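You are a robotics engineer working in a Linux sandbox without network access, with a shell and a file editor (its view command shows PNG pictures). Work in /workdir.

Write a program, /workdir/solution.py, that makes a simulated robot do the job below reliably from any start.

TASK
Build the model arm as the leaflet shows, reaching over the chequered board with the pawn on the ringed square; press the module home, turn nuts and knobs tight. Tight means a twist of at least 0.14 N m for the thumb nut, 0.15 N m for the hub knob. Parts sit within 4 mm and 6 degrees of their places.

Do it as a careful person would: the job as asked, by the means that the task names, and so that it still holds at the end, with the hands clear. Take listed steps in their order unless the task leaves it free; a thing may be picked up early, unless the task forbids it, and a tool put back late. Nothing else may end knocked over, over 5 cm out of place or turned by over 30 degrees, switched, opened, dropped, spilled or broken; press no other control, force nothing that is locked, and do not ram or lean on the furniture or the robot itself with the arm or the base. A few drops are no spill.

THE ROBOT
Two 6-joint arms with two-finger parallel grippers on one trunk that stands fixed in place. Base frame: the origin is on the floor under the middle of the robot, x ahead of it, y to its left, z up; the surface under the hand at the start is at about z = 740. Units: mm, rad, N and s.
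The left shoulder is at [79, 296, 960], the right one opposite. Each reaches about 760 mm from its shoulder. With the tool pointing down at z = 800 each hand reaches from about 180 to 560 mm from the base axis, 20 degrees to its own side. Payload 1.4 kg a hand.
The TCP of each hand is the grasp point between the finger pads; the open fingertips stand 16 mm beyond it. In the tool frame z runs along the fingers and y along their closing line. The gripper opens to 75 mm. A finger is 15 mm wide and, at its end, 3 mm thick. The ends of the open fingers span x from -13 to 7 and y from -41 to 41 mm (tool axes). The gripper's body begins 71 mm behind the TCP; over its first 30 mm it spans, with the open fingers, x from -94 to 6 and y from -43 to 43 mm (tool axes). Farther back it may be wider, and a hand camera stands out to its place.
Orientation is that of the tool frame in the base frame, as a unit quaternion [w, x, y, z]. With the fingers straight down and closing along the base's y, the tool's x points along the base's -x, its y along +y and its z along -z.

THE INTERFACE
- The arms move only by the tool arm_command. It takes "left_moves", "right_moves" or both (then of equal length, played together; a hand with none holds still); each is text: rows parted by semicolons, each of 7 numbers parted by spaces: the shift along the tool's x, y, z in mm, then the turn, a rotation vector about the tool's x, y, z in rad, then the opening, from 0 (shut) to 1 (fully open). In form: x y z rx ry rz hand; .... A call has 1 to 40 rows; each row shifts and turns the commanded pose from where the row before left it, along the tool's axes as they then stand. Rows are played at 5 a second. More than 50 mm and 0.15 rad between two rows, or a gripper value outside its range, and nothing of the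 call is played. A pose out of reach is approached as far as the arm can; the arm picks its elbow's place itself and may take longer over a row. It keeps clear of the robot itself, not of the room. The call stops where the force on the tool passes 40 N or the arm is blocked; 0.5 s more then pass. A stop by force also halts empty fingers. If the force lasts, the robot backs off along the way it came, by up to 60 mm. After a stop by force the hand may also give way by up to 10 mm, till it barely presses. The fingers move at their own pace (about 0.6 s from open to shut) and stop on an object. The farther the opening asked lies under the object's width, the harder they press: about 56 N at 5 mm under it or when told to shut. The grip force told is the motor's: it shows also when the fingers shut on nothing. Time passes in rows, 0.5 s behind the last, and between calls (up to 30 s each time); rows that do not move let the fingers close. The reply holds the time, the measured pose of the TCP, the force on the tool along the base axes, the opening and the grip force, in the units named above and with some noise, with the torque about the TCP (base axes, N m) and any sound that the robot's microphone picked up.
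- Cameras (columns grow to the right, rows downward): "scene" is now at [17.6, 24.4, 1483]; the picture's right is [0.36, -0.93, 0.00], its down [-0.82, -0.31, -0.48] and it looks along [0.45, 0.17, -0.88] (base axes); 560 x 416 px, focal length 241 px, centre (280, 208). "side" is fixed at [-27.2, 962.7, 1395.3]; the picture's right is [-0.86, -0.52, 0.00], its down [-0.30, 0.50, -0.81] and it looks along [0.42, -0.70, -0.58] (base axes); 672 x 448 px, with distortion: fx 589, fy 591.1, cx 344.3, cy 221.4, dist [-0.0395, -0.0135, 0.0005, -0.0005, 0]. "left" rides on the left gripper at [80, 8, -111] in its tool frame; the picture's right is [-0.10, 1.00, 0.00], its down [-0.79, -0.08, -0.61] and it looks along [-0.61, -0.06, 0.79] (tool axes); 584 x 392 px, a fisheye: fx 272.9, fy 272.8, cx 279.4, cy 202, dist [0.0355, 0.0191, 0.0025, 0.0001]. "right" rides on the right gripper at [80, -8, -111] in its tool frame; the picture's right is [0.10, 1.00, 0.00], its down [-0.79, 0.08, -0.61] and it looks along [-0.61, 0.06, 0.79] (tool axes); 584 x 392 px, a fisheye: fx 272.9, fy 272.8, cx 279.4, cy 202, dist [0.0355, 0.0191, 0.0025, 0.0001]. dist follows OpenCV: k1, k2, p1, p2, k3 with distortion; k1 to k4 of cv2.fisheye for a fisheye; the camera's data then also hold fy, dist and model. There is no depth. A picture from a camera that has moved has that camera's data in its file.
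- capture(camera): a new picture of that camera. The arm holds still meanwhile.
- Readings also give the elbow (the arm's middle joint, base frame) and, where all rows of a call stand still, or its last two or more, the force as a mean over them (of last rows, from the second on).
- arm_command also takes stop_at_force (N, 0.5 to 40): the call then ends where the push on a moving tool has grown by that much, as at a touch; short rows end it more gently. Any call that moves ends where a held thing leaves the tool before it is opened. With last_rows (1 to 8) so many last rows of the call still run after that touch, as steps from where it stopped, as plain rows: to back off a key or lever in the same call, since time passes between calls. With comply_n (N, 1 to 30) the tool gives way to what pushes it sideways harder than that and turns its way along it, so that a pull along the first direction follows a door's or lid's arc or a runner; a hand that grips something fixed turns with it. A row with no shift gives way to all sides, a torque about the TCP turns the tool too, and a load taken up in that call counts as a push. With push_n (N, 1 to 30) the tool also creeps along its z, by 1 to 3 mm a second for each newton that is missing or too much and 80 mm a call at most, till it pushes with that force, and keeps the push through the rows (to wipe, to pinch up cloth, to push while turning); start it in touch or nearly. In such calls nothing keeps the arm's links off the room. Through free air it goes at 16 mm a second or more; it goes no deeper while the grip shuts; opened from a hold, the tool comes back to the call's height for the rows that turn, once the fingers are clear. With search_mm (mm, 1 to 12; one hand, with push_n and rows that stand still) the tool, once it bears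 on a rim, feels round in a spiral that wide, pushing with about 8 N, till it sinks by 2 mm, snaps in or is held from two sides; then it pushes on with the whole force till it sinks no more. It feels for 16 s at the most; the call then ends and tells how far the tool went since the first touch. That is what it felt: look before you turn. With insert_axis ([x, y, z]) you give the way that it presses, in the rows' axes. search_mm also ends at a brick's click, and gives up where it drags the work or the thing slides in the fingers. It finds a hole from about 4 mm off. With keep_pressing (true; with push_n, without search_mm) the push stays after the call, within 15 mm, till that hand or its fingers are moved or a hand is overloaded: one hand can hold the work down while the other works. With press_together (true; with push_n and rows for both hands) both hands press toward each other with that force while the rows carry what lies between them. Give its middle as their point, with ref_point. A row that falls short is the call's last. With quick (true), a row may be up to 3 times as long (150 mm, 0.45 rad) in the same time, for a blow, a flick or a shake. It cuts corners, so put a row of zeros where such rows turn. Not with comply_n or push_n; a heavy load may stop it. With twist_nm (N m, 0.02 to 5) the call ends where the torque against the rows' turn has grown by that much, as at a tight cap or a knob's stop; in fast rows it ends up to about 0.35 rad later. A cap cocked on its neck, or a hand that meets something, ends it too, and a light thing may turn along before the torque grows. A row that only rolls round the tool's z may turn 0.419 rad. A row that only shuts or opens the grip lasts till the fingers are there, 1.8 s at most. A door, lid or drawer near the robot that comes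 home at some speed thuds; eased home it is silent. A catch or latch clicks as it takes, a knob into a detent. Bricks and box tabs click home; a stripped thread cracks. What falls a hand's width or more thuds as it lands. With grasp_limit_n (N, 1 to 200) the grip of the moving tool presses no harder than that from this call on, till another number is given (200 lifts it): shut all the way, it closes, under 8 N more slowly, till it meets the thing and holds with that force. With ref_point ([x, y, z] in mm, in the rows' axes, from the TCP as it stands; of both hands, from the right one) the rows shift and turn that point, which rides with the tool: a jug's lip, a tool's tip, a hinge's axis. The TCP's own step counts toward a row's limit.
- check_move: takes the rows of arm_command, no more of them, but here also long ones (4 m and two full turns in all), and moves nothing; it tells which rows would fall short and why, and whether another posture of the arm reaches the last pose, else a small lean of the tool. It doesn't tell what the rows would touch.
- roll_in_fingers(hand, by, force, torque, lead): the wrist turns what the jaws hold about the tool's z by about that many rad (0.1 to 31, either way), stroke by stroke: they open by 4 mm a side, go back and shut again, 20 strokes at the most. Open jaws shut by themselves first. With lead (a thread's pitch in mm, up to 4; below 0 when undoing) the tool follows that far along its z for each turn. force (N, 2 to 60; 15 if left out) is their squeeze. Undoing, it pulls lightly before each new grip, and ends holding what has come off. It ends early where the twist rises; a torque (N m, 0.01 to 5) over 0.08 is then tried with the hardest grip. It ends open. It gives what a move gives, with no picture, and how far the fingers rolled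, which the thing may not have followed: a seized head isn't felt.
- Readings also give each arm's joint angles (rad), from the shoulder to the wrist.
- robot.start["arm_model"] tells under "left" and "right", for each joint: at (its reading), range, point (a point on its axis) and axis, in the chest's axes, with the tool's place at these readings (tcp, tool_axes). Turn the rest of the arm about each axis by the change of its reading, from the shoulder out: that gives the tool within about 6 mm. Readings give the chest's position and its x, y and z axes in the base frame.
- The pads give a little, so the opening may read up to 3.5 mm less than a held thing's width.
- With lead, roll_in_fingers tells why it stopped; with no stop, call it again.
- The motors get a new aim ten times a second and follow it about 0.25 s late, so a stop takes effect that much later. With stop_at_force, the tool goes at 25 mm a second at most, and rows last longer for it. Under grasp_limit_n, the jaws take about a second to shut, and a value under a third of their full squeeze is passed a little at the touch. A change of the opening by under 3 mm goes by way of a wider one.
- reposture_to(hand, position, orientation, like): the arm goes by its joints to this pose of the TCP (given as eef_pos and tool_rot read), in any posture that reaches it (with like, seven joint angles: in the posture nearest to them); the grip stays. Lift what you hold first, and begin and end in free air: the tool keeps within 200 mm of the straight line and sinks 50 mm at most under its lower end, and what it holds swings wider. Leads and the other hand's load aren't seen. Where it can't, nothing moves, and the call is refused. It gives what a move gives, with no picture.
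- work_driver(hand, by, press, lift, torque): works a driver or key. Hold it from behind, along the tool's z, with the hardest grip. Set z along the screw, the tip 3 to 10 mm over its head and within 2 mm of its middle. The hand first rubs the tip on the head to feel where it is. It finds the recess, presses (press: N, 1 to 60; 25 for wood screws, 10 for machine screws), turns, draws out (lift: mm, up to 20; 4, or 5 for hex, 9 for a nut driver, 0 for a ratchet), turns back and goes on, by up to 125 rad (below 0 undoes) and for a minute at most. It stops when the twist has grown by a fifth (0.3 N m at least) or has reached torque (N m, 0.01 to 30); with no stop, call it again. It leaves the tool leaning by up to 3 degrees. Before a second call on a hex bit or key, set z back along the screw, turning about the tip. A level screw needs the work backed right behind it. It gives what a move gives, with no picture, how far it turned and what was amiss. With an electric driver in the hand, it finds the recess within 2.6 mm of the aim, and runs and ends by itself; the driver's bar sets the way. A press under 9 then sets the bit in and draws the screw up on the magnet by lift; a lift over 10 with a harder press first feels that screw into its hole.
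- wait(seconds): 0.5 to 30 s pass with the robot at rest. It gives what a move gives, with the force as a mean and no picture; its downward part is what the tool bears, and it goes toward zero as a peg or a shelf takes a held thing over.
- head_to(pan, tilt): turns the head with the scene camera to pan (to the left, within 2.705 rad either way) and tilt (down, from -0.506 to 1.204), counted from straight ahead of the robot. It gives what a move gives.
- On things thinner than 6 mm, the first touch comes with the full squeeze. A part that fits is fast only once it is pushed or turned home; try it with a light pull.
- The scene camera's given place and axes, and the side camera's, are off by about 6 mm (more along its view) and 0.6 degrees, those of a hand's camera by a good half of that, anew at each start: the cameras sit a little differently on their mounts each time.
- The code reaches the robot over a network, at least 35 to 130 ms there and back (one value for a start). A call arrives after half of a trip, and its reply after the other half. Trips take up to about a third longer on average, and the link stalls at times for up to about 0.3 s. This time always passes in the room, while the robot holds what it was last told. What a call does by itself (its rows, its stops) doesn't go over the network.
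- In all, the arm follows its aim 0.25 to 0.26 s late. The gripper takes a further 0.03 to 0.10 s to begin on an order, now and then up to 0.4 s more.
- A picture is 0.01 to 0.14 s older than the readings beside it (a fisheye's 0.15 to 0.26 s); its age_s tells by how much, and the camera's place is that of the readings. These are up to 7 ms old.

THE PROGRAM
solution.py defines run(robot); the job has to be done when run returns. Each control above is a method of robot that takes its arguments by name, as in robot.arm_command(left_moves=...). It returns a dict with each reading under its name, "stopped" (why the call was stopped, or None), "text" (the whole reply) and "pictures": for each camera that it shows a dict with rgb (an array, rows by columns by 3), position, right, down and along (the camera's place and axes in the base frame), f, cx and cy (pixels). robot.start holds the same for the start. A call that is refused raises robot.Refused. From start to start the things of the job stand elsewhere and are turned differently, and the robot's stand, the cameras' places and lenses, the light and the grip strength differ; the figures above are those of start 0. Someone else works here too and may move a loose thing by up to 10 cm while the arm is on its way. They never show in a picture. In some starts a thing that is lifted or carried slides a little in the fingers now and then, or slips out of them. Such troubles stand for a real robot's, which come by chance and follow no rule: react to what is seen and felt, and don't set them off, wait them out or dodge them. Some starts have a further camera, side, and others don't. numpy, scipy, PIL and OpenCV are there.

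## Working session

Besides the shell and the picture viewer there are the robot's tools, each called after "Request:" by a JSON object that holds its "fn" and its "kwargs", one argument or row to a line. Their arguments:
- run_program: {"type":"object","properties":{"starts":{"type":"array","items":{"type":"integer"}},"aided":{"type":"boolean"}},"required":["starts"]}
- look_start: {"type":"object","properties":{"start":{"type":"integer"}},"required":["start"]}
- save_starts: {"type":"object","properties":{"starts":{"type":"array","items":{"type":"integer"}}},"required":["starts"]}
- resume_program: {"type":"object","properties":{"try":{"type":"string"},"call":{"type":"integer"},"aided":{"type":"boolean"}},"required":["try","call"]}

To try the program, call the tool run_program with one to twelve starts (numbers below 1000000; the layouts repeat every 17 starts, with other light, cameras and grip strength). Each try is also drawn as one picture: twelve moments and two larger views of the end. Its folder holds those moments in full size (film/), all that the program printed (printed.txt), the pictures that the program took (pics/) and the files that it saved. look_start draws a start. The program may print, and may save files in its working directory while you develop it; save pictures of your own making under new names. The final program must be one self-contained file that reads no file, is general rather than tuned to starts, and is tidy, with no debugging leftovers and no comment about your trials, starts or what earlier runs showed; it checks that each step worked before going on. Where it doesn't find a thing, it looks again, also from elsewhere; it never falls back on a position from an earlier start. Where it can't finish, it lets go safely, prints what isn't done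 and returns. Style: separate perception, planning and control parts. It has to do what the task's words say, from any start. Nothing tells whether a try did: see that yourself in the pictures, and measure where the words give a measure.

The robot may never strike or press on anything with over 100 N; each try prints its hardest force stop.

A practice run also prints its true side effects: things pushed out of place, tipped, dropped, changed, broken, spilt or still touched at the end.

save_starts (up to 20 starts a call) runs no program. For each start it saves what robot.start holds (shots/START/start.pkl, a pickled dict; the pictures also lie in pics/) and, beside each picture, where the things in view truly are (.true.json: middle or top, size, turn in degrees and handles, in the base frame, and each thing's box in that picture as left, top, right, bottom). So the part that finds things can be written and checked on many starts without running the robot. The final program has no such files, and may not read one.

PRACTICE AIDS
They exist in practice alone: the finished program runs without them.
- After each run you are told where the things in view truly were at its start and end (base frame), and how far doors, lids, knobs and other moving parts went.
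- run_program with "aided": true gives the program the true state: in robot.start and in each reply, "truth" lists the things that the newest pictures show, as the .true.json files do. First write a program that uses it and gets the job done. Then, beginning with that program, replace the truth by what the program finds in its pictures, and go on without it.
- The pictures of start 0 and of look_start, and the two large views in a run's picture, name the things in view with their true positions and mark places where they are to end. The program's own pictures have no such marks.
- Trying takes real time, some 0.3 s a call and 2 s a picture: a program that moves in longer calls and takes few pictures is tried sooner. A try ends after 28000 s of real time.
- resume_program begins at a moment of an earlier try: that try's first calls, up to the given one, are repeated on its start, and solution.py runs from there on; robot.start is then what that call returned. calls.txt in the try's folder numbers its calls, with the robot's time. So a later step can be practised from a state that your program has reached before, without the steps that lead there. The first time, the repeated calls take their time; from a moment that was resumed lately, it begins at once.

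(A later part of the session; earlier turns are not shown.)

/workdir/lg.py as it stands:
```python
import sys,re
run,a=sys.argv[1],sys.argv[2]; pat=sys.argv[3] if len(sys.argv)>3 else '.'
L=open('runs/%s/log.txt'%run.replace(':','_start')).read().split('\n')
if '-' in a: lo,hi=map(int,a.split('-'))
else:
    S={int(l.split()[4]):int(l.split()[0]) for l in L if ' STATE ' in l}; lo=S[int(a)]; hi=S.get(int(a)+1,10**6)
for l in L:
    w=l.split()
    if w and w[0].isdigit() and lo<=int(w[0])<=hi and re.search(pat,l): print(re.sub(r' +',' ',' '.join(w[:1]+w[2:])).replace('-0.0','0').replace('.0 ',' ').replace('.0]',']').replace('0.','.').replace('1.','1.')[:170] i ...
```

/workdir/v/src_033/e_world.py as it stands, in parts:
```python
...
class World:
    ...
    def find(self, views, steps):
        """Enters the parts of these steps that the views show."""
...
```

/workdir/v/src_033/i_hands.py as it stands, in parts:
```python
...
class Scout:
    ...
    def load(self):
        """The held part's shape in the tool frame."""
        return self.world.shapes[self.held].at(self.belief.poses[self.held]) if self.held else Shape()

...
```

Request:
{"fn": "run_program", "kwargs": {
  "starts": [200,201,202,203,204,205,206,207,208,209,210,211],
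  "aided": false
}}

```text
start 200: the program ran to its end; ended at 1489 s after 831 calls; force stops 0; side effects: none; picture: runs/033_start200/film.png
truly, at the start (base frame, mm): chequered baseboard middle [437.0, 80.0, 777.0], turned -90.0 degrees; model pawn middle [343.0, -163.0, 752.0], turned -77.0 degrees; driver board middle [319.0, 496.0, 748.0], turned 17.0 degrees; battery pack middle [535.0, 299.0, 749.0], turned -36.0 degrees; shoulder servo middle [407.0, 548.0, 776.0], turned -36.0 degrees; clamp bar middle [289.0, 315.0, 743.0], turned -48.0 degrees; servo horn middle [312.0, 424.0, 748.0], turned 161.0 degrees; upper arm middle [601.0, 470.0, 763.0], turned -13.0 degrees; counterweight middle [396.0, -145.0, 747.0], turned 128.0 degrees; counterweight middle [272.0, 104.0, 747.0], turned 81.0 degrees; elbow servo middle [294.0, 35.0, 776.0], turned -18.0 degrees; servo horn middle [311.0, -275.0, 748.0], turned -43.0 degrees; forearm middle [436.0, -278.0, 749.0], turned 1.0 degrees; finger servo middle [455.0, -326.0, 758.0], turned 80.0 degrees; model gripper middle [484.0, -203.0, 799.0], turned -103.0 degrees; push rod middle [598.0, 162.0, 743.0], turned 65.0 degrees
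truly, at the end (base frame, mm): chequered baseboard middle [438.0, 81.0, 777.0], turned -90.0 degrees; model pawn middle [401.0, 40.0, 772.0], turned -166.0 degrees; driver board middle [385.0, 191.0, 773.0], turned -90.0 degrees; battery pack middle [393.0, 123.0, 769.0], turned -90.0 degrees; shoulder servo middle [486.0, 181.0, 796.0], turned -91.0 degrees; clamp bar middle [486.0, 170.0, 799.0], turned -91.0 degrees; servo horn middle [486.0, 171.0, 811.0], turned 89.0 degrees; upper arm middle [485.0, 136.0, 836.0], turned -91.0 degrees; counterweight middle [488.0, 228.0, 848.0], turned -159.0 degrees; counterweight middle [487.0, 229.0, 833.0], turned -7.0 degrees; elbow servo middle [483.0, 51.0, 857.0], turned -91.0 degrees; servo horn middle [482.0, 41.0, 872.0], turned -91.0 degrees; forearm middle [463.0, 41.0, 882.0], turned -180.0 degrees; finger servo middle [527.0, 41.0, 901.0], turned 1.0 degrees; model gripper middle [398.0, 40.0, 866.0], turned 0.0 degrees; push rod middle [462.0, 40.0, 912.0], turned 0.0 degrees
Setback with the pawn: the part is not where it was.
The model arm is built.

start 201: the program ran to its end; ended at 1870 s after 1006 calls; force stops 0; side effects: none; picture: runs/033_start201/film.png
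truly, at the start (base frame, mm): chequered baseboard middle [537.0, 180.0, 777.0], turned -90.0 degrees; model pawn middle [474.0, -87.0, 752.0], turned -179.0 degrees; driver board middle [357.0, 360.0, 748.0], turned -84.0 degrees; battery pack middle [389.0, 253.0, 749.0], turned 15.0 degrees; shoulder servo middle [623.0, 591.0, 776.0], turned -98.0 degrees; clamp bar middle [723.0, 458.0, 743.0], turned -178.0 degrees; servo horn middle [506.0, 401.0, 748.0], turned -13.0 degrees; upper arm middle [483.0, 575.0, 763.0], turned 1.0 degrees; counterweight middle [410.0, -48.0, 747.0], turned -65.0 degrees; counterweight middle [392.0, 129.0, 747.0], turned 22.0 degrees; elbow servo middle [398.0, 19.0, 776.0], turned -150.0 degrees; servo horn middle [358.0, -239.0, 748.0], turned 18.0 degrees; forearm middle [432.0, -213.0, 749.0], turned 83.0 degrees; finger servo middle [324.0, 58.0, 758.0], turned 63.0 degrees; model gripper middle [642.0, -71.0, 799.0], turned -57.0 degrees; push rod middle [667.0, 111.0, 743.0], turned -94.0 degrees
truly, at the end (base frame, mm): chequered baseboard middle [537.0, 181.0, 777.0], turned -90.0 degrees; model pawn middle [501.0, 141.0, 772.0], turned 155.0 degrees; driver board middle [484.0, 291.0, 773.0], turned -90.0 degrees; battery pack middle [492.0, 223.0, 769.0], turned -90.0 degrees; shoulder servo middle [583.0, 281.0, 796.0], turned -90.0 degrees; clamp bar middle [584.0, 271.0, 799.0], turned -91.0 degrees; servo horn middle [583.0, 271.0, 811.0], turned -91.0 degrees; upper arm middle [584.0, 237.0, 836.0], turned -89.0 degrees; counterweight middle [582.0, 328.0, 848.0], turned 19.0 degrees; counterweight middle [582.0, 329.0, 833.0], turned 142.0 degrees; elbow servo middle [586.0, 151.0, 856.0], turned -89.0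 degrees; servo horn middle [586.0, 141.0, 872.0], turned 88.0 degrees; forearm middle [567.0, 141.0, 882.0], turned -179.0 degrees; finger servo middle [632.0, 141.0, 900.0], turned -179.0 degrees; model gripper middle [502.0, 140.0, 867.0], turned 1.0 degrees; push rod middle [567.0, 141.0, 912.0], turned 1.0 degrees
The model arm is built.

start 202: the program ran to its end; ended at 1632 s after 910 calls; force stops 0; side effects: none; picture: runs/033_start202/film.png
truly, at the start (base frame, mm): chequered baseboard middle [481.0, 17.0, 777.0], turned -85.0 degrees; model pawn middle [342.0, -42.0, 752.0], turned 25.0 degrees; driver board middle [344.0, 300.0, 748.0], turned -74.0 degrees; battery pack middle [335.0, -170.0, 749.0], turned 166.0 degrees; shoulder servo middle [536.0, 313.0, 776.0], turned -163.0 degrees; clamp bar middle [672.0, 363.0, 743.0], turned 113.0 degrees; servo horn middle [554.0, 471.0, 748.0], turned -83.0 degrees; upper arm middle [396.0, 392.0, 763.0], turned 178.0 degrees; counterweight middle [470.0, -179.0, 747.0], turned 178.0 degrees; counterweight middle [588.0, -300.0, 747.0], turned -144.0 degrees; elbow servo middle [388.0, -229.0, 776.0], turned 83.0 degrees; servo horn middle [319.0, -261.0, 748.0], turned 31.0 degrees; forearm middle [487.0, -307.0, 749.0], turned 113.0 degrees; finger servo middle [572.0, -444.0, 758.0], turned 4.0 degrees; model gripper middle [591.0, -217.0, 799.0], turned -116.0 degrees; push rod middle [640.0, 29.0, 743.0], turned -112.0 degrees
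truly, at the end (base frame, mm): chequered baseboard middle [480.0, 18.0, 777.0], turned -85.0 degrees; model pawn middle [447.0, -26.0, 772.0], turned 85.0 degrees; driver board middle [418.0, 123.0, 773.0], turned -85.0 degrees; battery pack middle [432.0, 56.0, 769.0], turned 95.0 degrees; shoulder servo middle [518.0, 122.0, 796.0], turned -85.0 degrees; clamp bar middle [520.0, 112.0, 799.0], turned 94.0 degrees; servo horn middle [519.0, 112.0, 811.0], turned -175.0 degrees; upper arm middle [522.0, 78.0, 836.0], turned -85.0 degrees; counterweight middle [514.0, 170.0, 833.0], turned -88.0 degrees; counterweight middle [514.0, 170.0, 848.0], turned -139.0 degrees; elbow servo middle [530.0, -8.0, 856.0], turned -84.0 degrees; servo horn middle [531.0, -18.0, 872.0], turned 6.0 degrees; forearm middle [513.0, -20.0, 882.0], turned -174.0 degrees; finger servo middle [576.0, -12.0, 900.0], turned 6.0 degrees; model gripper middle [447.0, -28.0, 867.0], turned -174.0 degrees; push rod middle [511.0, -20.0, 912.0], turned -173.0 degrees
The model arm is built.

start 203: the program ran to its end; ended at 1551 s after 844 calls; force stops 0; side effects: none; picture: runs/033_start203/film.png
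truly, at the start (base frame, mm): chequered baseboard middle [449.0, 141.0, 777.0], turned -94.0 degrees; model pawn middle [471.0, -50.0, 752.0], turned -20.0 degrees; driver board middle [368.0, 591.0, 748.0], turned -69.0 degrees; battery pack middle [390.0, -119.0, 749.0], turned -174.0 degrees; shoulder servo middle [234.0, 286.0, 776.0], turned 80.0 degrees; clamp bar middle [552.0, 367.0, 743.0], turned 110.0 degrees; servo horn middle [292.0, 323.0, 748.0], turned 73.0 degrees; upper arm middle [512.0, 436.0, 763.0], turned -3.0 degrees; counterweight middle [272.0, 14.0, 747.0], turned 142.0 degrees; counterweight middle [247.0, 105.0, 747.0], turned -114.0 degrees; elbow servo middle [297.0, -120.0, 776.0], turned -10.0 degrees; servo horn middle [445.0, -207.0, 748.0], turned 64.0 degrees; forearm middle [496.0, -339.0, 749.0], turned 92.0 degrees; finger servo middle [505.0, -196.0, 758.0], turned 130.0 degrees; model gripper middle [503.0, -119.0, 799.0], turned -98.0 degrees; push rod middle [584.0, 44.0, 743.0], turned 85.0 degrees
truly, at the end (base frame, mm): chequered baseboard middle [449.0, 142.0, 777.0], turned -94.0 degrees; model pawn middle [411.0, 105.0, 772.0], turned 7.0 degrees; driver board middle [405.0, 255.0, 773.0], turned -94.0 degrees; battery pack middle [408.0, 187.0, 769.0], turned -94.0 degrees; shoulder servo middle [503.0, 238.0, 796.0], turned -94.0 degrees; clamp bar middle [503.0, 228.0, 799.0], turned 85.0 degrees; servo horn middle [503.0, 228.0, 811.0], turned -4.0 degrees; upper arm middle [501.0, 194.0, 836.0], turned -94.0 degrees; counterweight middle [508.0, 287.0, 848.0], turned 47.0 degrees; counterweight middle [507.0, 287.0, 833.0], turned 79.0 degrees; elbow servo middle [494.0, 109.0, 857.0], turned -94.0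 degrees; servo horn middle [492.0, 99.0, 872.0], turned 84.0 degrees; forearm middle [473.0, 100.0, 882.0], turned 176.0 degrees; finger servo middle [537.0, 95.0, 902.0], turned 176.0 degrees; model gripper middle [408.0, 104.0, 865.0], turned -4.0 degrees; push rod middle [472.0, 99.0, 912.0], turned -4.0 degrees
The model arm is built.

start 204: the program ran to its end; ended at 1501 s after 852 calls; force stops 0; side effects: none; picture: runs/033_start204/film.png
truly, at the start (base frame, mm): chequered baseboard middle [446.0, 176.0, 777.0], turned -88.0 degrees; model pawn middle [247.0, -23.0, 752.0], turned -9.0 degrees; driver board middle [285.0, 490.0, 748.0], turned 112.0 degrees; battery pack middle [390.0, -46.0, 749.0], turned -125.0 degrees; shoulder servo middle [595.0, 500.0, 776.0], turned -128.0 degrees; clamp bar middle [378.0, 456.0, 743.0], turned 53.0 degrees; servo horn middle [622.0, 263.0, 748.0], turned 150.0 degrees; upper arm middle [483.0, 598.0, 763.0], turned -13.0 degrees; counterweight middle [250.0, 63.0, 747.0], turned 172.0 degrees; counterweight middle [296.0, 129.0, 747.0], turned -37.0 degrees; elbow servo middle [292.0, -88.0, 776.0], turned 173.0 degrees; servo horn middle [300.0, -146.0, 748.0], turned 38.0 degrees; forearm middle [417.0, -232.0, 749.0], turned 167.0 degrees; finger servo middle [314.0, -6.0, 758.0], turned -140.0 degrees; model gripper middle [484.0, -74.0, 799.0], turned -84.0 degrees; push rod middle [595.0, -26.0, 743.0], turned -93.0 degrees
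truly, at the end (base frame, mm): chequered baseboard middle [446.0, 177.0, 777.0], turned -88.0 degrees; model pawn middle [410.0, 138.0, 772.0], turned -100.0 degrees; driver board middle [390.0, 285.0, 773.0], turned -88.0 degrees; battery pack middle [400.0, 218.0, 769.0], turned -88.0 degrees; shoulder servo middle [489.0, 279.0, 796.0], turned -88.0 degrees; clamp bar middle [490.0, 269.0, 799.0], turned 92.0 degrees; servo horn middle [490.0, 269.0, 811.0], turned -89.0 degrees; upper arm middle [490.0, 235.0, 836.0], turned -89.0 degrees; counterweight middle [489.0, 327.0, 848.0], turned 27.0 degrees; counterweight middle [489.0, 327.0, 833.0], turned -123.0 degrees; elbow servo middle [492.0, 149.0, 857.0], turned -89.0 degrees; servo horn middle [491.0, 139.0, 872.0], turned -88.0 degrees; forearm middle [472.0, 138.0, 882.0], turned -179.0 degrees; finger servo middle [535.0, 140.0, 902.0], turned -179.0 degrees; model gripper middle [406.0, 137.0, 865.0], turned 1.0 degrees; push rod middle [469.0, 139.0, 912.0], turned 1.0 degrees
Setback with the push rod: the part is not where it was.
The model arm is built.

start 205: the program ran to its end; ended at 1488 s after 898 calls; force stops 0; side effects: arm gripper is still touched; picture: runs/033_start205/film.png
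truly, at the start (base frame, mm): chequered baseboard middle [462.0, 173.0, 777.0], turned -1.0 degrees; model pawn middle [448.0, -69.0, 752.0], turned -38.0 degrees; driver board middle [259.0, 347.0, 748.0], turned -138.0 degrees; battery pack middle [247.0, 120.0, 749.0], turned -30.0 degrees; shoulder servo middle [556.0, 351.0, 776.0], turned 100.0 degrees; clamp bar middle [409.0, 396.0, 743.0], turned 28.0 degrees; servo horn middle [342.0, 365.0, 748.0], turned 80.0 degrees; upper arm middle [313.0, 566.0, 763.0], turned 158.0 degrees; counterweight middle [588.0, -334.0, 747.0], turned 36.0 degrees; counterweight middle [297.0, -9.0, 747.0], turned 131.0 degrees; elbow servo middle [298.0, -75.0, 776.0], turned 106.0 degrees; servo horn middle [297.0, -213.0, 748.0], turned 49.0 degrees; forearm middle [324.0, -293.0, 749.0], turned -172.0 degrees; finger servo middle [301.0, 38.0, 758.0], turned -167.0 degrees; model gripper middle [436.0, -171.0, 799.0], turned -91.0 degrees; push rod middle [601.0, -59.0, 743.0], turned -111.0 degrees
truly, at the end (base frame, mm): chequered baseboard middle [462.0, 174.0, 777.0], turned -1.0 degrees; model pawn middle [502.0, 134.0, 772.0], turned -39.0 degrees; driver board middle [351.0, 123.0, 773.0], turned -2.0 degrees; battery pack middle [419.0, 129.0, 769.0], turned -2.0 degrees; shoulder servo middle [363.0, 223.0, 796.0], turned -2.0 degrees; clamp bar middle [373.0, 222.0, 799.0], turned -2.0 degrees; servo horn middle [373.0, 223.0, 811.0], turned 178.0 degrees; upper arm middle [407.0, 222.0, 836.0], turned -2.0 degrees; counterweight middle [315.0, 225.0, 833.0], turned 38.0 degrees; counterweight middle [315.0, 225.0, 848.0], turned 128.0 degrees; elbow servo middle [493.0, 219.0, 856.0], turned -2.0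 degrees; servo horn middle [503.0, 219.0, 872.0], turned -93.0 degrees; forearm middle [502.0, 200.0, 883.0], turned -93.0 degrees; finger servo middle [301.0, 38.0, 758.0], turned -167.0 degrees; model gripper middle [272.0, 451.0, 905.0], turned 35.0 degrees; push rod middle [601.0, -59.0, 743.0], turned -111.0 degrees
Setback with the elbow knob: the part is not where it was.
Setback with the pawn: the part does not sit right.
Setback with the forearm: stopped in row 8 (left hand): the held thing left the tool; the commanded pose is now the measured one.
Setback with the model gripper: the part does not go in.
Setback with the model gripper: there is no room to put the part down.
Setback with the model gripper: there is no room to put the part down.
Setback with the model gripper: there is no room to put the part down.
Setback with the model gripper: there is no room to put the part down.
Setback with the model gripper: there is no room to put the part down.
Setback with the model gripper: there is no room to put the part down.
Setback with the model gripper: there is no room to put the part down.
Setback with the model gripper: there is no room to put the part down.
Setback with the model gripper: there is no room to put the part down.
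Stopped by Setback('there is no room to put the part down'). Not done: model gripper, finger servo, push rod.
Could not withdraw fully: Setback('there is no room to put the part down').

start 206: the program ran to its end; ended at 1918 s after 1032 calls; force stops 0; side effects: none; picture: runs/033_start206/film.png
truly, at the start (base frame, mm): chequered baseboard middle [490.0, 33.0, 777.0], turned -92.0 degrees; model pawn middle [349.0, 22.0, 752.0], turned -127.0 degrees; driver board middle [341.0, 274.0, 748.0], turned 156.0 degrees; battery pack middle [356.0, -198.0, 749.0], turned 141.0 degrees; shoulder servo middle [660.0, 153.0, 776.0], turned 145.0 degrees; clamp bar middle [534.0, 468.0, 743.0], turned -82.0 degrees; servo horn middle [664.0, 253.0, 748.0], turned 35.0 degrees; upper arm middle [679.0, 389.0, 763.0], turned 169.0 degrees; counterweight middle [536.0, -444.0, 747.0], turned -149.0 degrees; counterweight middle [338.0, -271.0, 747.0], turned -129.0 degrees; elbow servo middle [315.0, -109.0, 776.0], turned -114.0 degrees; servo horn middle [709.0, -168.0, 748.0], turned 48.0 degrees; forearm middle [391.0, -443.0, 749.0], turned 149.0 degrees; finger servo middle [416.0, -251.0, 758.0], turned 109.0 degrees; model gripper middle [560.0, -235.0, 799.0], turned -80.0 degrees; push rod middle [643.0, -4.0, 743.0], turned 78.0 degrees
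truly, at the end (base frame, mm): chequered baseboard middle [491.0, 34.0, 777.0], turned -92.0 degrees; model pawn middle [453.0, -5.0, 772.0], turned -81.0 degrees; driver board middle [442.0, 145.0, 773.0], turned -92.0 degrees; battery pack middle [448.0, 77.0, 769.0], turned 88.0 degrees; shoulder servo middle [541.0, 132.0, 796.0], turned -93.0 degrees; clamp bar middle [542.0, 122.0, 799.0], turned -93.0 degrees; servo horn middle [541.0, 122.0, 811.0], turned -4.0 degrees; upper arm middle [540.0, 88.0, 836.0], turned -91.0 degrees; counterweight middle [542.0, 180.0, 848.0], turned 89.0 degrees; counterweight middle [542.0, 180.0, 833.0], turned 114.0 degrees; elbow servo middle [538.0, 2.0, 857.0], turned -91.0 degrees; servo horn middle [538.0, -8.0, 872.0], turned -93.0 degrees; forearm middle [519.0, -8.0, 882.0], turned 179.0 degrees; finger servo middle [583.0, -9.0, 900.0], turned 179.0 degrees; model gripper middle [453.0, -7.0, 867.0], turned -1.0 degrees; push rod middle [517.0, -9.0, 912.0], turned -1.0 degrees
Setback with the pawn: the part is not where it was.
The model arm is built.

start 207: the program ran to its end; ended at 1471 s after 827 calls; force stops 0; side effects: none; picture: runs/033_start207/film.png
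truly, at the start (base frame, mm): chequered baseboard middle [425.0, 174.0, 777.0], turned -91.0 degrees; model pawn middle [310.0, -27.0, 752.0], turned -160.0 degrees; driver board middle [291.0, 436.0, 748.0], turned 92.0 degrees; battery pack middle [243.0, 235.0, 749.0], turned -14.0 degrees; shoulder servo middle [497.0, 494.0, 776.0], turned -59.0 degrees; clamp bar middle [401.0, 397.0, 743.0], turned -99.0 degrees; servo horn middle [657.0, 527.0, 748.0], turned 170.0 degrees; upper arm middle [416.0, 555.0, 763.0], turned 0.0 degrees; counterweight middle [261.0, 89.0, 747.0], turned -55.0 degrees; counterweight middle [613.0, -166.0, 747.0], turned -147.0 degrees; elbow servo middle [585.0, -276.0, 776.0], turned 120.0 degrees; servo horn middle [559.0, 42.0, 748.0], turned -104.0 degrees; forearm middle [349.0, -140.0, 749.0], turned 68.0 degrees; finger servo middle [276.0, -170.0, 758.0], turned 34.0 degrees; model gripper middle [580.0, -63.0, 799.0], turned -113.0 degrees; push rod middle [572.0, 174.0, 743.0], turned -82.0 degrees
truly, at the end (base frame, mm): chequered baseboard middle [425.0, 175.0, 777.0], turned -91.0 degrees; model pawn middle [385.0, 137.0, 772.0], turned 111.0 degrees; driver board middle [375.0, 285.0, 773.0], turned -91.0 degrees; battery pack middle [381.0, 217.0, 769.0], turned 89.0 degrees; shoulder servo middle [475.0, 274.0, 796.0], turned -92.0 degrees; clamp bar middle [475.0, 264.0, 799.0], turned -91.0 degrees; servo horn middle [474.0, 264.0, 811.0], turned 178.0 degrees; upper arm middle [473.0, 229.0, 836.0], turned -92.0 degrees; counterweight middle [476.0, 322.0, 833.0], turned -146.0 degrees; counterweight middle [476.0, 321.0, 848.0], turned 121.0 degrees; elbow servo middle [469.0, 144.0, 857.0], turned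 -92.0 degrees; servo horn middle [469.0, 134.0, 872.0], turned -91.0 degrees; forearm middle [450.0, 135.0, 882.0], turned 179.0 degrees; finger servo middle [513.0, 134.0, 901.0], turned 179.0 degrees; model gripper middle [384.0, 136.0, 866.0], turned -1.0 degrees; push rod middle [449.0, 134.0, 912.0], turned -1.0 degrees
Setback with the pawn: the part does not sit right.
The model arm is built.

start 208: the program ran to its end; ended at 1481 s after 843 calls; force stops 0; side effects: none; picture: runs/033_start208/film.png
truly, at the start (base frame, mm): chequered baseboard middle [477.0, 163.0, 777.0], turned -91.0 degrees; model pawn middle [460.0, -191.0, 752.0], turned 63.0 degrees; driver board middle [312.0, 399.0, 748.0], turned -161.0 degrees; battery pack middle [277.0, 22.0, 749.0], turned 114.0 degrees; shoulder servo middle [251.0, 302.0, 776.0], turned -53.0 degrees; clamp bar middle [557.0, 571.0, 743.0], turned 8.0 degrees; servo horn middle [388.0, 380.0, 748.0], turned 141.0 degrees; upper arm middle [338.0, 573.0, 763.0], turned -2.0 degrees; counterweight middle [266.0, -113.0, 747.0], turned 38.0 degrees; counterweight middle [494.0, -118.0, 747.0], turned 173.0 degrees; elbow servo middle [333.0, -71.0, 776.0], turned -68.0 degrees; servo horn middle [433.0, -72.0, 748.0], turned 174.0 degrees; forearm middle [335.0, -230.0, 749.0], turned 3.0 degrees; finger servo middle [386.0, -107.0, 758.0], turned -63.0 degrees; model gripper middle [514.0, -53.0, 799.0], turned -93.0 degrees; push rod middle [479.0, 456.0, 743.0], turned -173.0 degrees
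truly, at the end (base frame, mm): chequered baseboard middle [477.0, 164.0, 777.0], turned -91.0 degrees; model pawn middle [437.0, 125.0, 772.0], turned 105.0 degrees; driver board middle [426.0, 275.0, 773.0], turned -92.0 degrees; battery pack middle [433.0, 207.0, 769.0], turned -91.0 degrees; shoulder servo middle [526.0, 263.0, 796.0], turned -92.0 degrees; clamp bar middle [526.0, 253.0, 799.0], turned 88.0 degrees; servo horn middle [526.0, 253.0, 811.0], turned 88.0 degrees; upper arm middle [524.0, 219.0, 836.0], turned -92.0 degrees; counterweight middle [528.0, 311.0, 833.0], turned -69.0 degrees; counterweight middle [528.0, 312.0, 848.0], turned 95.0 degrees; elbow servo middle [520.0, 133.0, 857.0], turned -92.0 degrees; servo horn middle [520.0, 123.0, 872.0], turned 177.0 degrees; forearm middle [501.0, 123.0, 882.0], turned 180.0 degrees; finger servo middle [564.0, 123.0, 902.0], turned 0.0 degrees; model gripper middle [435.0, 124.0, 865.0], turned 180.0 degrees; push rod middle [498.0, 122.0, 912.0], turned 180.0 degrees
Setback with the clamp bar: the part is not where it was.
The model arm is built.

start 209: the program ran to its end; ended at 2680 s after 1290 calls; force stops 0; side effects: none; picture: runs/033_start209/film.png
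truly, at the start (base frame, mm): chequered baseboard middle [551.0, 35.0, 777.0], turned -91.0 degrees; model pawn middle [383.0, 258.0, 752.0], turned -83.0 degrees; driver board middle [377.0, 424.0, 748.0], turned 7.0 degrees; battery pack middle [446.0, 316.0, 749.0], turned 28.0 degrees; shoulder servo middle [391.0, 157.0, 776.0], turned -34.0 degrees; clamp bar middle [447.0, 519.0, 743.0], turned 114.0 degrees; servo horn middle [373.0, 22.0, 748.0], turned -154.0 degrees; upper arm middle [580.0, 416.0, 763.0], turned -173.0 degrees; counterweight middle [395.0, -37.0, 747.0], turned -68.0 degrees; counterweight middle [396.0, -264.0, 747.0], turned -18.0 degrees; elbow servo middle [491.0, -254.0, 776.0], turned -139.0 degrees; servo horn middle [472.0, -163.0, 748.0], turned 148.0 degrees; forearm middle [447.0, -356.0, 749.0], turned -14.0 degrees; finger servo middle [484.0, -461.0, 758.0], turned -73.0 degrees; model gripper middle [583.0, -175.0, 799.0], turned -79.0 degrees; push rod middle [717.0, -6.0, 743.0], turned 99.0 degrees
truly, at the end (base frame, mm): chequered baseboard middle [551.0, 35.0, 777.0], turned -92.0 degrees; model pawn middle [513.0, -4.0, 772.0], turned -127.0 degrees; driver board middle [502.0, 147.0, 773.0], turned -91.0 degrees; battery pack middle [507.0, 78.0, 769.0], turned 88.0 degrees; shoulder servo middle [601.0, 134.0, 796.0], turned -92.0 degrees; clamp bar middle [601.0, 124.0, 799.0], turned 87.0 degrees; servo horn middle [601.0, 124.0, 811.0], turned 178.0 degrees; upper arm middle [601.0, 90.0, 836.0], turned -89.0 degrees; counterweight middle [600.0, 182.0, 833.0], turned -65.0 degrees; counterweight middle [600.0, 182.0, 848.0], turned -2.0 degrees; elbow servo middle [602.0, 4.0, 856.0], turned -89.0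 degrees; servo horn middle [603.0, -6.0, 872.0], turned 90.0 degrees; forearm middle [584.0, -6.0, 882.0], turned 179.0 degrees; model gripper middle [518.0, -5.0, 867.0], turned -1.0 degrees; push rod middle [583.0, -7.0, 912.0], turned -1.0 degrees; radio module middle [501.0, 139.0, 777.0], turned 92.0 degrees
Setback with the push rod: the fingers have missed the part.
Setback with the push rod: the part has moved.
The model arm is built.

start 210: the program ran to its end; ended at 1396 s after 800 calls; force stops 0; side effects: none; picture: runs/033_start210/film.png
truly, at the start (base frame, mm): chequered baseboard middle [437.0, 130.0, 777.0], turned -90.0 degrees; model pawn middle [439.0, -193.0, 752.0], turned 159.0 degrees; driver board middle [273.0, 341.0, 748.0], turned 93.0 degrees; battery pack middle [261.0, 173.0, 749.0], turned -76.0 degrees; shoulder servo middle [591.0, 233.0, 776.0], turned 54.0 degrees; clamp bar middle [346.0, 624.0, 743.0], turned 155.0 degrees; servo horn middle [457.0, 592.0, 748.0], turned -85.0 degrees; upper arm middle [442.0, 490.0, 763.0], turned -1.0 degrees; counterweight middle [351.0, -253.0, 747.0], turned 162.0 degrees; counterweight middle [250.0, 8.0, 747.0], turned 37.0 degrees; elbow servo middle [339.0, -155.0, 776.0], turned 164.0 degrees; servo horn middle [364.0, -68.0, 748.0], turned 29.0 degrees; forearm middle [555.0, -313.0, 749.0], turned 1.0 degrees; finger servo middle [278.0, -100.0, 758.0], turned 1.0 degrees; model gripper middle [454.0, -87.0, 799.0], turned -108.0 degrees; push rod middle [579.0, 44.0, 743.0], turned -92.0 degrees
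truly, at the end (base frame, mm): chequered baseboard middle [438.0, 131.0, 777.0], turned -90.0 degrees; model pawn middle [399.0, 91.0, 772.0], turned 97.0 degrees; driver board middle [385.0, 241.0, 773.0], turned -90.0 degrees; battery pack middle [393.0, 173.0, 769.0], turned -90.0 degrees; shoulder servo middle [485.0, 231.0, 796.0], turned -90.0 degrees; clamp bar middle [485.0, 221.0, 799.0], turned 90.0 degrees; servo horn middle [485.0, 221.0, 811.0], turned 179.0 degrees; upper arm middle [485.0, 187.0, 836.0], turned -91.0 degrees; counterweight middle [486.0, 279.0, 848.0], turned 69.0 degrees; counterweight middle [486.0, 279.0, 833.0], turned 51.0 degrees; elbow servo middle [483.0, 101.0, 857.0], turned -91.0 degrees; servo horn middle [483.0, 91.0, 872.0], turned -89.0 degrees; forearm middle [463.0, 91.0, 882.0], turned 180.0 degrees; finger servo middle [527.0, 92.0, 902.0], turned 0.0 degrees; model gripper middle [398.0, 92.0, 865.0], turned 180.0 degrees; push rod middle [462.0, 92.0, 912.0], turned 180.0 degrees
Setback with the first thumb nut: the part is not where it was.
Setback with the first counterweight: a pose was out of reach.
Setback with the first counterweight: a pose was out of reach.
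Setback with the first counterweight: a pose was out of reach.
The model arm is built.

start 211: the program ran to its end; ended at 1614 s after 929 calls; force stops 0; side effects: none; picture: runs/033_start211/film.png
truly, at the start (base frame, mm): chequered baseboard middle [463.0, 55.0, 777.0], turned -87.0 degrees; model pawn middle [464.0, -185.0, 752.0], turned 76.0 degrees; driver board middle [262.0, 331.0, 748.0], turned -98.0 degrees; battery pack middle [288.0, 163.0, 749.0], turned 90.0 degrees; shoulder servo middle [233.0, 227.0, 776.0], turned 32.0 degrees; clamp bar middle [471.0, 332.0, 743.0], turned -54.0 degrees; servo horn middle [360.0, 267.0, 748.0], turned 9.0 degrees; upper arm middle [396.0, 442.0, 763.0], turned -167.0 degrees; counterweight middle [274.0, -133.0, 747.0], turned -171.0 degrees; counterweight middle [246.0, -233.0, 747.0], turned 122.0 degrees; elbow servo middle [402.0, -176.0, 776.0], turned -42.0 degrees; servo horn middle [312.0, -311.0, 748.0], turned -10.0 degrees; forearm middle [432.0, -354.0, 749.0], turned -3.0 degrees; finger servo middle [559.0, -248.0, 758.0], turned 158.0 degrees; model gripper middle [548.0, -184.0, 799.0], turned -87.0 degrees; push rod middle [616.0, -95.0, 743.0], turned -89.0 degrees
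truly, at the end (base frame, mm): chequered baseboard middle [463.0, 56.0, 777.0], turned -87.0 degrees; model pawn middle [427.0, 14.0, 772.0], turned -35.0 degrees; driver board middle [404.0, 163.0, 773.0], turned -87.0 degrees; battery pack middle [416.0, 96.0, 769.0], turned 93.0 degrees; shoulder servo middle [504.0, 159.0, 796.0], turned -87.0 degrees; clamp bar middle [505.0, 149.0, 799.0], turned -88.0 degrees; servo horn middle [505.0, 149.0, 811.0], turned 2.0 degrees; upper arm middle [507.0, 115.0, 836.0], turned -88.0 degrees; counterweight middle [503.0, 207.0, 833.0], turned 101.0 degrees; counterweight middle [503.0, 207.0, 848.0], turned 35.0 degrees; elbow servo middle [510.0, 29.0, 857.0], turned -88.0 degrees; servo horn middle [510.0, 19.0, 872.0], turned 90.0 degrees; forearm middle [491.0, 18.0, 882.0], turned -177.0 degrees; finger servo middle [554.0, 22.0, 901.0], turned -177.0 degrees; model gripper middle [425.0, 15.0, 865.0], turned -177.0 degrees; push rod middle [490.0, 19.0, 912.0], turned 3.0 degrees
The model arm is built.
```

```bash
cd /workdir; ls runs/033_start205 runs/033_start205/film; ls runs/033_start205/pics | grep png | tail -22 | tr '\n' ' '; tail -90 runs/033_start205/calls.txt | awk '{printf "%s:%s:%s ", $1,$2,substr($4,1,3)}'; cat runs/033_start205/printed.txt | tail -3; cat runs/033_start205/pics/$(ls runs/033_start205/pics | grep json | tail -1)
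```

```text
runs/033_start205:
calls.txt
film
film.png
pics
printed.txt
solution.py

runs/033_start205/film:
00_0s.png
01_31s.png
02_102s.png
03_151s.png
04_245s.png
05_346s.png
06_536s.png
07_738s.png
08_915s.png
09_1078s.png
10_1339s.png
11_1488s.png
686_right.png 702_left.png 709_left.png 724_left.png 728_right.png 744_left.png 757_right.png 759_right.png 761_right.png 764_left.png 771_left.png 782_left.png 784_left.png 792_left.png 802_left.png 829_left.png 852_left.png 871_left.png 877_left.png 892_left.png 908_left.png 921_left.png 809:1328.2:arm 810:1329.5:arm 811:1330.5:arm 812:1331.6:arm 813:1339.3:arm 814:1339.3:cap 815:1341.4:arm 816:1342.4:arm 817:1343.4:arm 818:1346.0:arm 819:1350.6:arm 820:1350.7:cap 821:1352.7:arm 822:1353.6:arm 823:1354.6:arm 824:1355.6:arm 825:1356.7:arm 826:1358.4:arm 827:1361.0:arm 828:1363.8:arm 829:1366.6:arm 830:1370.0:arm 831:1373.6:arm 832:1374.5:arm 833:1376.1:arm 834:1377.9:arm 835:1378.0:cap 836:1379.3:arm 837:1380.3:arm 838:1381.4:arm 839:1382.5:arm 840:1384.0:arm 841:1386.6:arm 842:1389.2:arm 843:1392.6:arm 844:1397.0:arm 845:1401.6:arm 846:1406.3:arm 847:1407.3:arm 848:1408.9:arm 849:1410.5:arm 850:1410.6:cap 851:1412.5:arm 852:1413.5:arm 853:1414.5:arm 854:1415.5:arm 855:1417.0:arm 856:1418.0:arm 857:1420.8:arm 858:1423.5:arm 859:1424.7:arm 860:1425.7:arm 861:1427.2:arm 862:1428.7:arm 863:1428.7:cap 864:1430.1:arm 865:1431.0:arm 866:1432.0:arm 867:1433.2:arm 868:1434.2:arm 869:1435.1:arm 870:1436.7:arm 871:1439.3:arm 872:1441.9:arm 873:1444.9:arm 874:1447.9:arm 875:1449.9:arm 876:1450.8:arm 877:1452.4:arm 878:1453.4:arm 879:1454.4:arm 880:1456.1:arm 881:1457.0:arm 882:1458.8:arm 883:1459.7:arm 884:1461.7:arm 885:1462.6:arm 886:1464.5:arm 887:1465.5:arm 888:1467.5:arm 889:1468.4:arm 890:1470.4:arm 891:1471.4:arm 892:1473.3:arm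 893:1474.3:arm 894:1476.1:arm 895:1477.1:arm 896:1479.0:arm 897:1480.0:arm 898:1487.5:arm Setback with the model gripper: there is no room to put the part down.
Stopped by Setback('there is no room to put the part down'). Not done: model gripper, finger servo, push rod.
Could not withdraw fully: Setback('there is no room to put the part down').
{"position": [488.1, 254.2, 1063.6], "right": [0.9819, -0.1649, 0.0935], "down": [-0.1486, -0.3641, 0.9194], "along": [-0.1176, -0.9167, -0.382], "f": 272.9, "cx": 279.4, "cy": 202.0, "fy": 272.8, "dist": [0.0355, 0.0191, 0.0025, 0.0001], "model": "fisheye", "age_s": 0.197}
```

View /workdir/runs/033_start205/film.png

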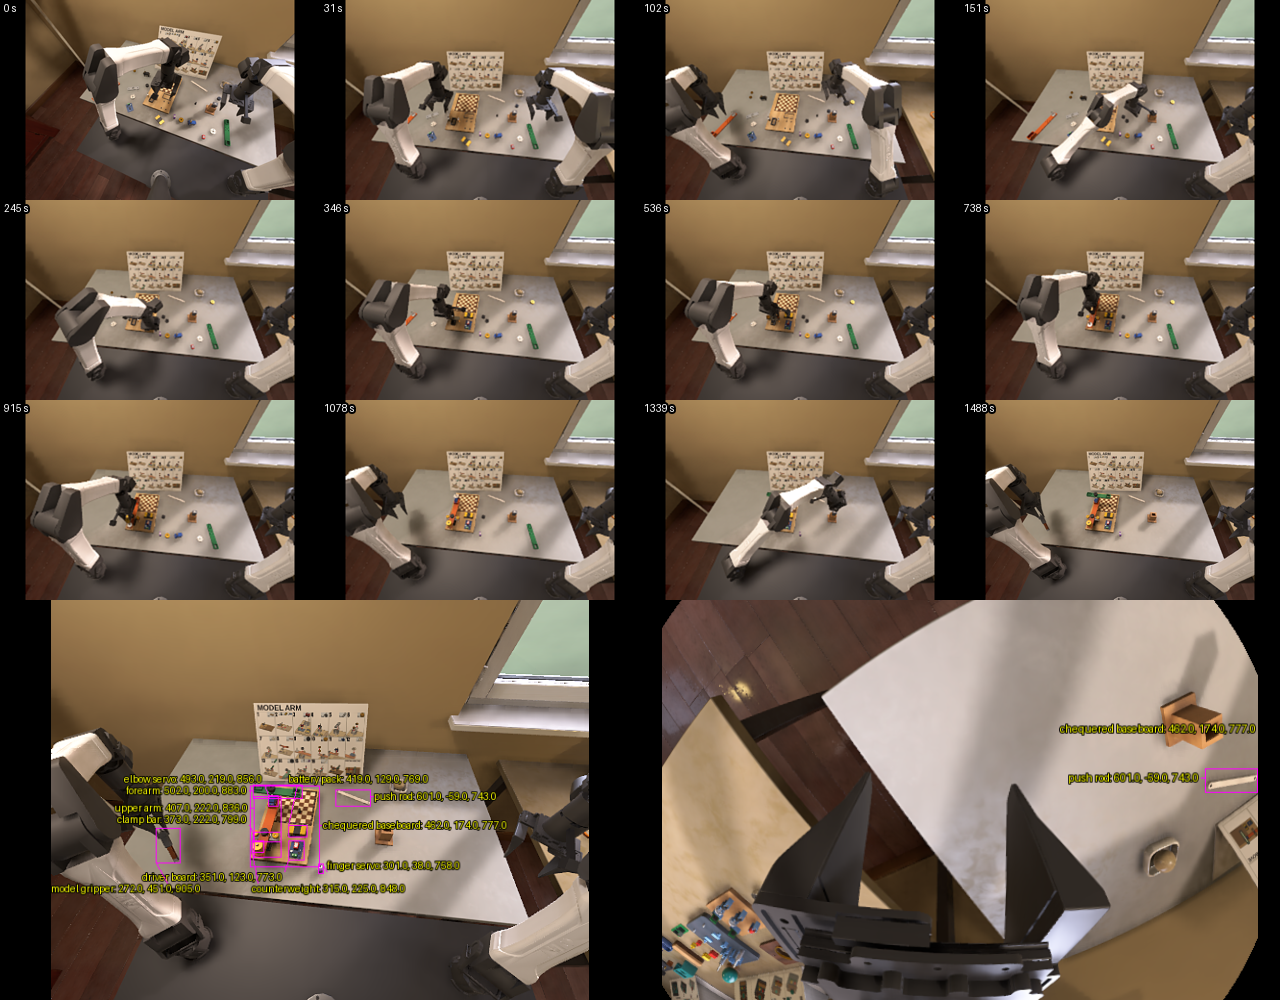

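```bash
cd /workdir; python - <<'EOF'
import cv2,numpy as np,json
d='runs/033_start205/pics/'
ims=[]
for n in (871,877,892,921):
    im=cv2.imread(d+'%d_left.png'%n); print(n,json.load(open(d+'%d_left.json'%n)))
    ims.append((255*(cv2.resize(im[150:392,130:430],None,fx=2.3,fy=2.3,interpolation=cv2.INTER_CUBIC)/255.)**0.7).astype(np.uint8))
cv2.imwrite('v/a.png',np.vstack([np.hstack(ims[:2]),np.hstack(ims[2:])]))
EOF
python lg.py 031:171 17 | cut -c1-150; for d in runs/02[789]_* runs/03[012]_*; do echo -n "${d:5:3}_${d:14} "; grep -h "== model gripper" $d/log.txt | sed -E "s/.*gripper +//; s/\(0, 0, //; s/, 78.5[^)]*\)//g" | tr '\n' ' '; echo; done | awk 'NF>1' | cut -c1-70 | column -c 200
```

```text
871 {'position': [450.1, -36.8, 916.2], 'right': [0.9905, -0.0982, 0.097], 'down': [-0.1095, -0.1301, 0.9854], 'along': [-0.0842, -0.9866, -0.1397], 'f': 272.9, 'cx': 279.4, 'cy': 202.0, 'fy': 272.8, 'dist': [0.0355, 0.0191, 0.0025, 0.0001], 'model': 'fisheye', 'age_s': 0.188}
877 {'position': [495.1, 261.2, 1030.5], 'right': [0.9852, -0.1361, 0.1044], 'down': [-0.1255, -0.1574, 0.9795], 'along': [-0.1169, -0.9781, -0.1721], 'f': 272.9, 'cx': 279.4, 'cy': 202.0, 'fy': 272.8, 'dist': [0.0355, 0.0191, 0.0025, 0.0001], 'model': 'fisheye', 'age_s': 0.207}
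892 {'position': [484.3, 250.5, 1068.3], 'right': [0.9844, -0.1182, 0.1303], 'down': [-0.1644, -0.3532, 0.921], 'along': [-0.0629, -0.9281, -0.3671], 'f': 272.9, 'cx': 279.4, 'cy': 202.0, 'fy': 272.8, 'dist': [0.0355, 0.0191, 0.0025, 0.0001], 'model': 'fisheye', 'age_s': 0.208}
921 {'position': [488.1, 254.2, 1063.6], 'right': [0.9819, -0.1649, 0.0935], 'down': [-0.1486, -0.3641, 0.9194], 'along': [-0.1176, -0.9167, -0.382], 'f': 272.9, 'cx': 279.4, 'cy': 202.0, 'fy': 272.8, 'dist': [0.0355, 0.0191, 0.0025, 0.0001], 'model': 'fisheye', 'age_s': 0.197}
859 STATE 859 17
859 == model gripper [('left', (2.6), (0, 0, 'y', 22, 78.5, 0, 0, .0), 41)]
861 see baseboard .00/.00 n0 s0 [0 0 0 0 0 0]
861 see stand .73/.73 n202 s1 [-2.1 .9 .3 0 .1 -.3]
861 see model gripper .74/.74 n183 s2 [-.3 -.6 -1 .6 .3 -.2]
862 descend [1.8 .1 6.1 .1 .2 -0] 1.21
863 descend [-1.3 .2 -1.8 .4 .1 -0] -.73
864 shut 20.8 22
867 see baseboard .68/.69 n35 s0 [-.1 .3 -.1 0 0 -0]
867 see forearm .60/.59 n179 s1 [.3 .6 -.6 .1 -0 0]
867 see model gripper .63/.63 n158 s4 [1.6 -1.6 .7 -.8 -1.1 -.4]
867 truth model gripper err [-.3 -.4 1 -.2] in board [15.7 -37.7 213] yaw -91 tilt 1 board [462, 173] -1
869 line [-.2 .1 4.2 0 .3 0] -.22
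870 line [-.1 -.2 3.2 -0 .2 .1] .04
871 feel r0 [-.6 .8 70.5 -.1 .3 .1] -.63 0 [0 0 0]
872 feel r0 [-.9 .9 57.9 -.1 0 .1] .3 0 [-.2 .1 -0]
873 feel r0 [-1.4 1.1 45 -.1 .1 .1] -.78 0 [-.4 .3 -0]
874 feel r0 [-1.6 1.4 32.8 -.2 -0 .1] -.76 0 [-.8 .5 -0]
875 feel r0 [-.8 -1.9 24.4 -.9 -.3 0] .26 0 [-1.2 .8 -0]
876 feel r0 [-.6 -2.4 16.4 -.8 -.4 -0] .05 0 [-.9 -.6 0]
877 feel r0 [-.6 -2.4 10 -.7 -.3 0] .03 0 [-.7 -1.6 0]
878 feel r0 [-.4 -.9 .5 -.2 -.5 0] -.03 .8 [-.6 -2 0]
882 see baseboard .77/.77 n198 s1 [.3 .3 0 0 -.1 -.1]
882 see forearm .59/.65 n81 s5 [.1 -2.2 -1.4 .7 .2 -.6] [-0 -3.8 -.5 2.6 -1 -.4]
882 see model gripper .73/.74 n124 s3 [.1 .3 -1.6 1.1 -0 1]
882 misfit True [.4 -.7 .5]
882 truth model gripper err [-.1 -.5 .2 .5] in board [37.7 -40.3 125] yaw -91 tilt 2 board [462, 173] -1
882 STATE 882 18
882 == finger servo [('left', (.2), (0, 0, 'x', 23, 12.5, .1, 0, .0), 8)]bash: column: command not found
```

View /workdir/v/a.png

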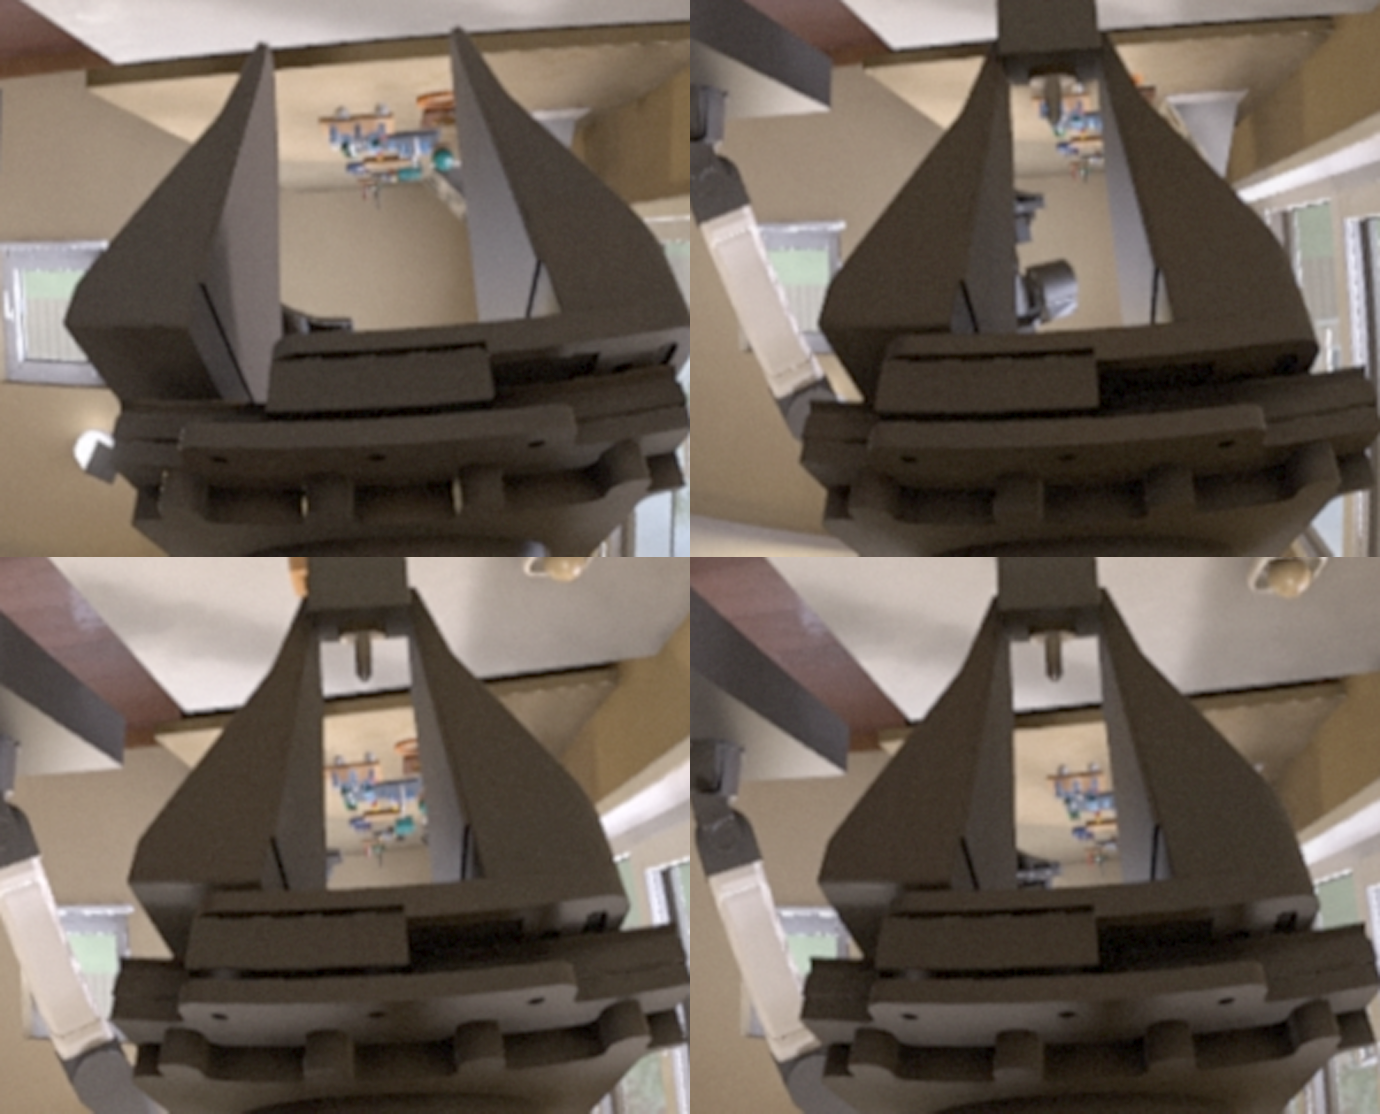

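```bash
cd /workdir; python - <<'EOF'
import cv2,numpy as np,json
d='runs/033_start205/pics/'
ims=[]
for n in (877,892,908,921):
    im=cv2.imread(d+'%d_left.png'%n); j=json.load(open(d+'%d_left.json'%n)); print(j['position'],j['along'])
    ims.append((255*(cv2.resize(im[0:200,190:390][::-1,::-1],None,fx=3,fy=3,interpolation=cv2.INTER_CUBIC)/255.)**0.7).astype(np.uint8))
cv2.imwrite('v/a.png',np.vstack([np.hstack(ims[:2]),np.hstack(ims[2:])]))
EOF
for d in runs/02[789]_* runs/03[012]_*; do echo -n "${d:5:3}_${d:14} "; grep -h "== model gripper" $d/log.txt | sed -E "s/.*gripper +//; s/\(0, 0, //; s/, 78.5[^)]*\)//g; s/[][(),']//g" | tr '\n' ' '; python - $d <<'EOF'
import sys,re
L=open(sys.argv[1]+'/log.txt').read()
if '== model gripper' in L:
    s=L[L.index('== model gripper'):]; s=s[:s.find('STATE')]
    print('looks',s.count('see forearm')-1,'rubs',len(re.findall(r'feel r[1-9]',s)),end='')
EOF
echo; done | awk 'NF>1' | paste - - - | cut -c1-200
```

```text
[495.1, 261.2, 1030.5] [-0.1169, -0.9781, -0.1721]
[484.3, 250.5, 1068.3] [-0.0629, -0.9281, -0.3671]
[481.5, 251.7, 1070.8] [-0.0618, -0.9281, -0.3672]
[488.1, 254.2, 1063.6] [-0.1176, -0.9167, -0.382]
027_31 left 3.7 y 22 56     looks 3 rubs 75	027_37 right 1.6 x 28 37 looks 1 rubs 0	027_40 left 1.1 x 28 32 left 1.4 x 28 32 looks 1 rubs 0
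027_41 right 1.0 y 22 24 looks 2 rubs 0	027_42 right 1.4 x 28 32 looks 1 rubs 0	027_43 right 1.3 x 28 32 looks 1 rubs 0
027_45 right 2.6 y 22 45 looks -1 rubs 0	027_46 right 1.8 x 28 37 looks 1 rubs 0	027_50 right 1.5 x 28 37 looks 1 rubs 0
029_102 left 1.3 y 22 32 looks 1 rubs 0	029_103 left 2.5 y 22 41 looks 1 rubs 0	029_104 right 1.1 x 28 32 looks 1 rubs 0
029_106 left 1.3 x 28 32 looks 1 rubs 0	029_107 right 2.9 x 28 50 looks -1 rubs 0	029_112 right 0.3 y 22 16 looks 2 rubs 0
029_113 right 2.6 y 22 48 looks 3 rubs 0	029_114 right 1.8 x 28 37 looks 1 rubs 0	029_115 right 0.7 x 28 24 looks 1 rubs 0
029_116         looks -1 rubs 0	029_124 right 3.1 x 28 50 looks 1 rubs 0	029_133         looks -1 rubs 0
030_139 right 1.6 x 28 37 looks 1 rubs 1	030_140 left 1.3 x 28 32 looks 1 rubs 0	030_142 left 1.1 x 28 32 left 1.3 x 28 32 looks 1 rubs 0
030_143 right 0.9 y 22 24 looks 1 rubs 5	030_144 right 1.2 x 28 32 looks 1 rubs 0	030_145 right 1.3 x 28 32 looks 1 rubs 0
030_150 left 3.7 y 22 57 looks 2 rubs 0	030_151 right 1.1 y 22 32 looks 2 rubs 2	030_152 right 1.5 x 28 37 looks 1 rubs 0
030_158 right 3.0 x 28 50 looks 1 rubs 0	030_167 left 3.7 y 22 57 looks 2 rubs 1	031_170 left 1.3 y 22 32 looks 2 rubs 0
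031_171 left 2.6 y 22 41 looks 1 rubs 0	031_172 right 1.1 x 28 32 looks 1 rubs 0	031_173 right 1.5 x 28 37 looks 1 rubs 0
031_174 left 1.3 x 28 32 looks 1 rubs 0	031_176 left 0.8 x 28 24 looks 1 rubs 3	031_177 right 1.0 y 22 24 looks 1 rubs 0
031_180 right 0.3 y 22 16 looks 1 rubs 0	031_181 right 2.6 y 22 46 looks 2 rubs 2	031_182 right 1.8 x 28 37 looks 1 rubs 0
031_183 right 0.7 y 22 24 looks 2 rubs 0	032_175 right 2.8 x 28 48 looks 1 rubs 1	
```

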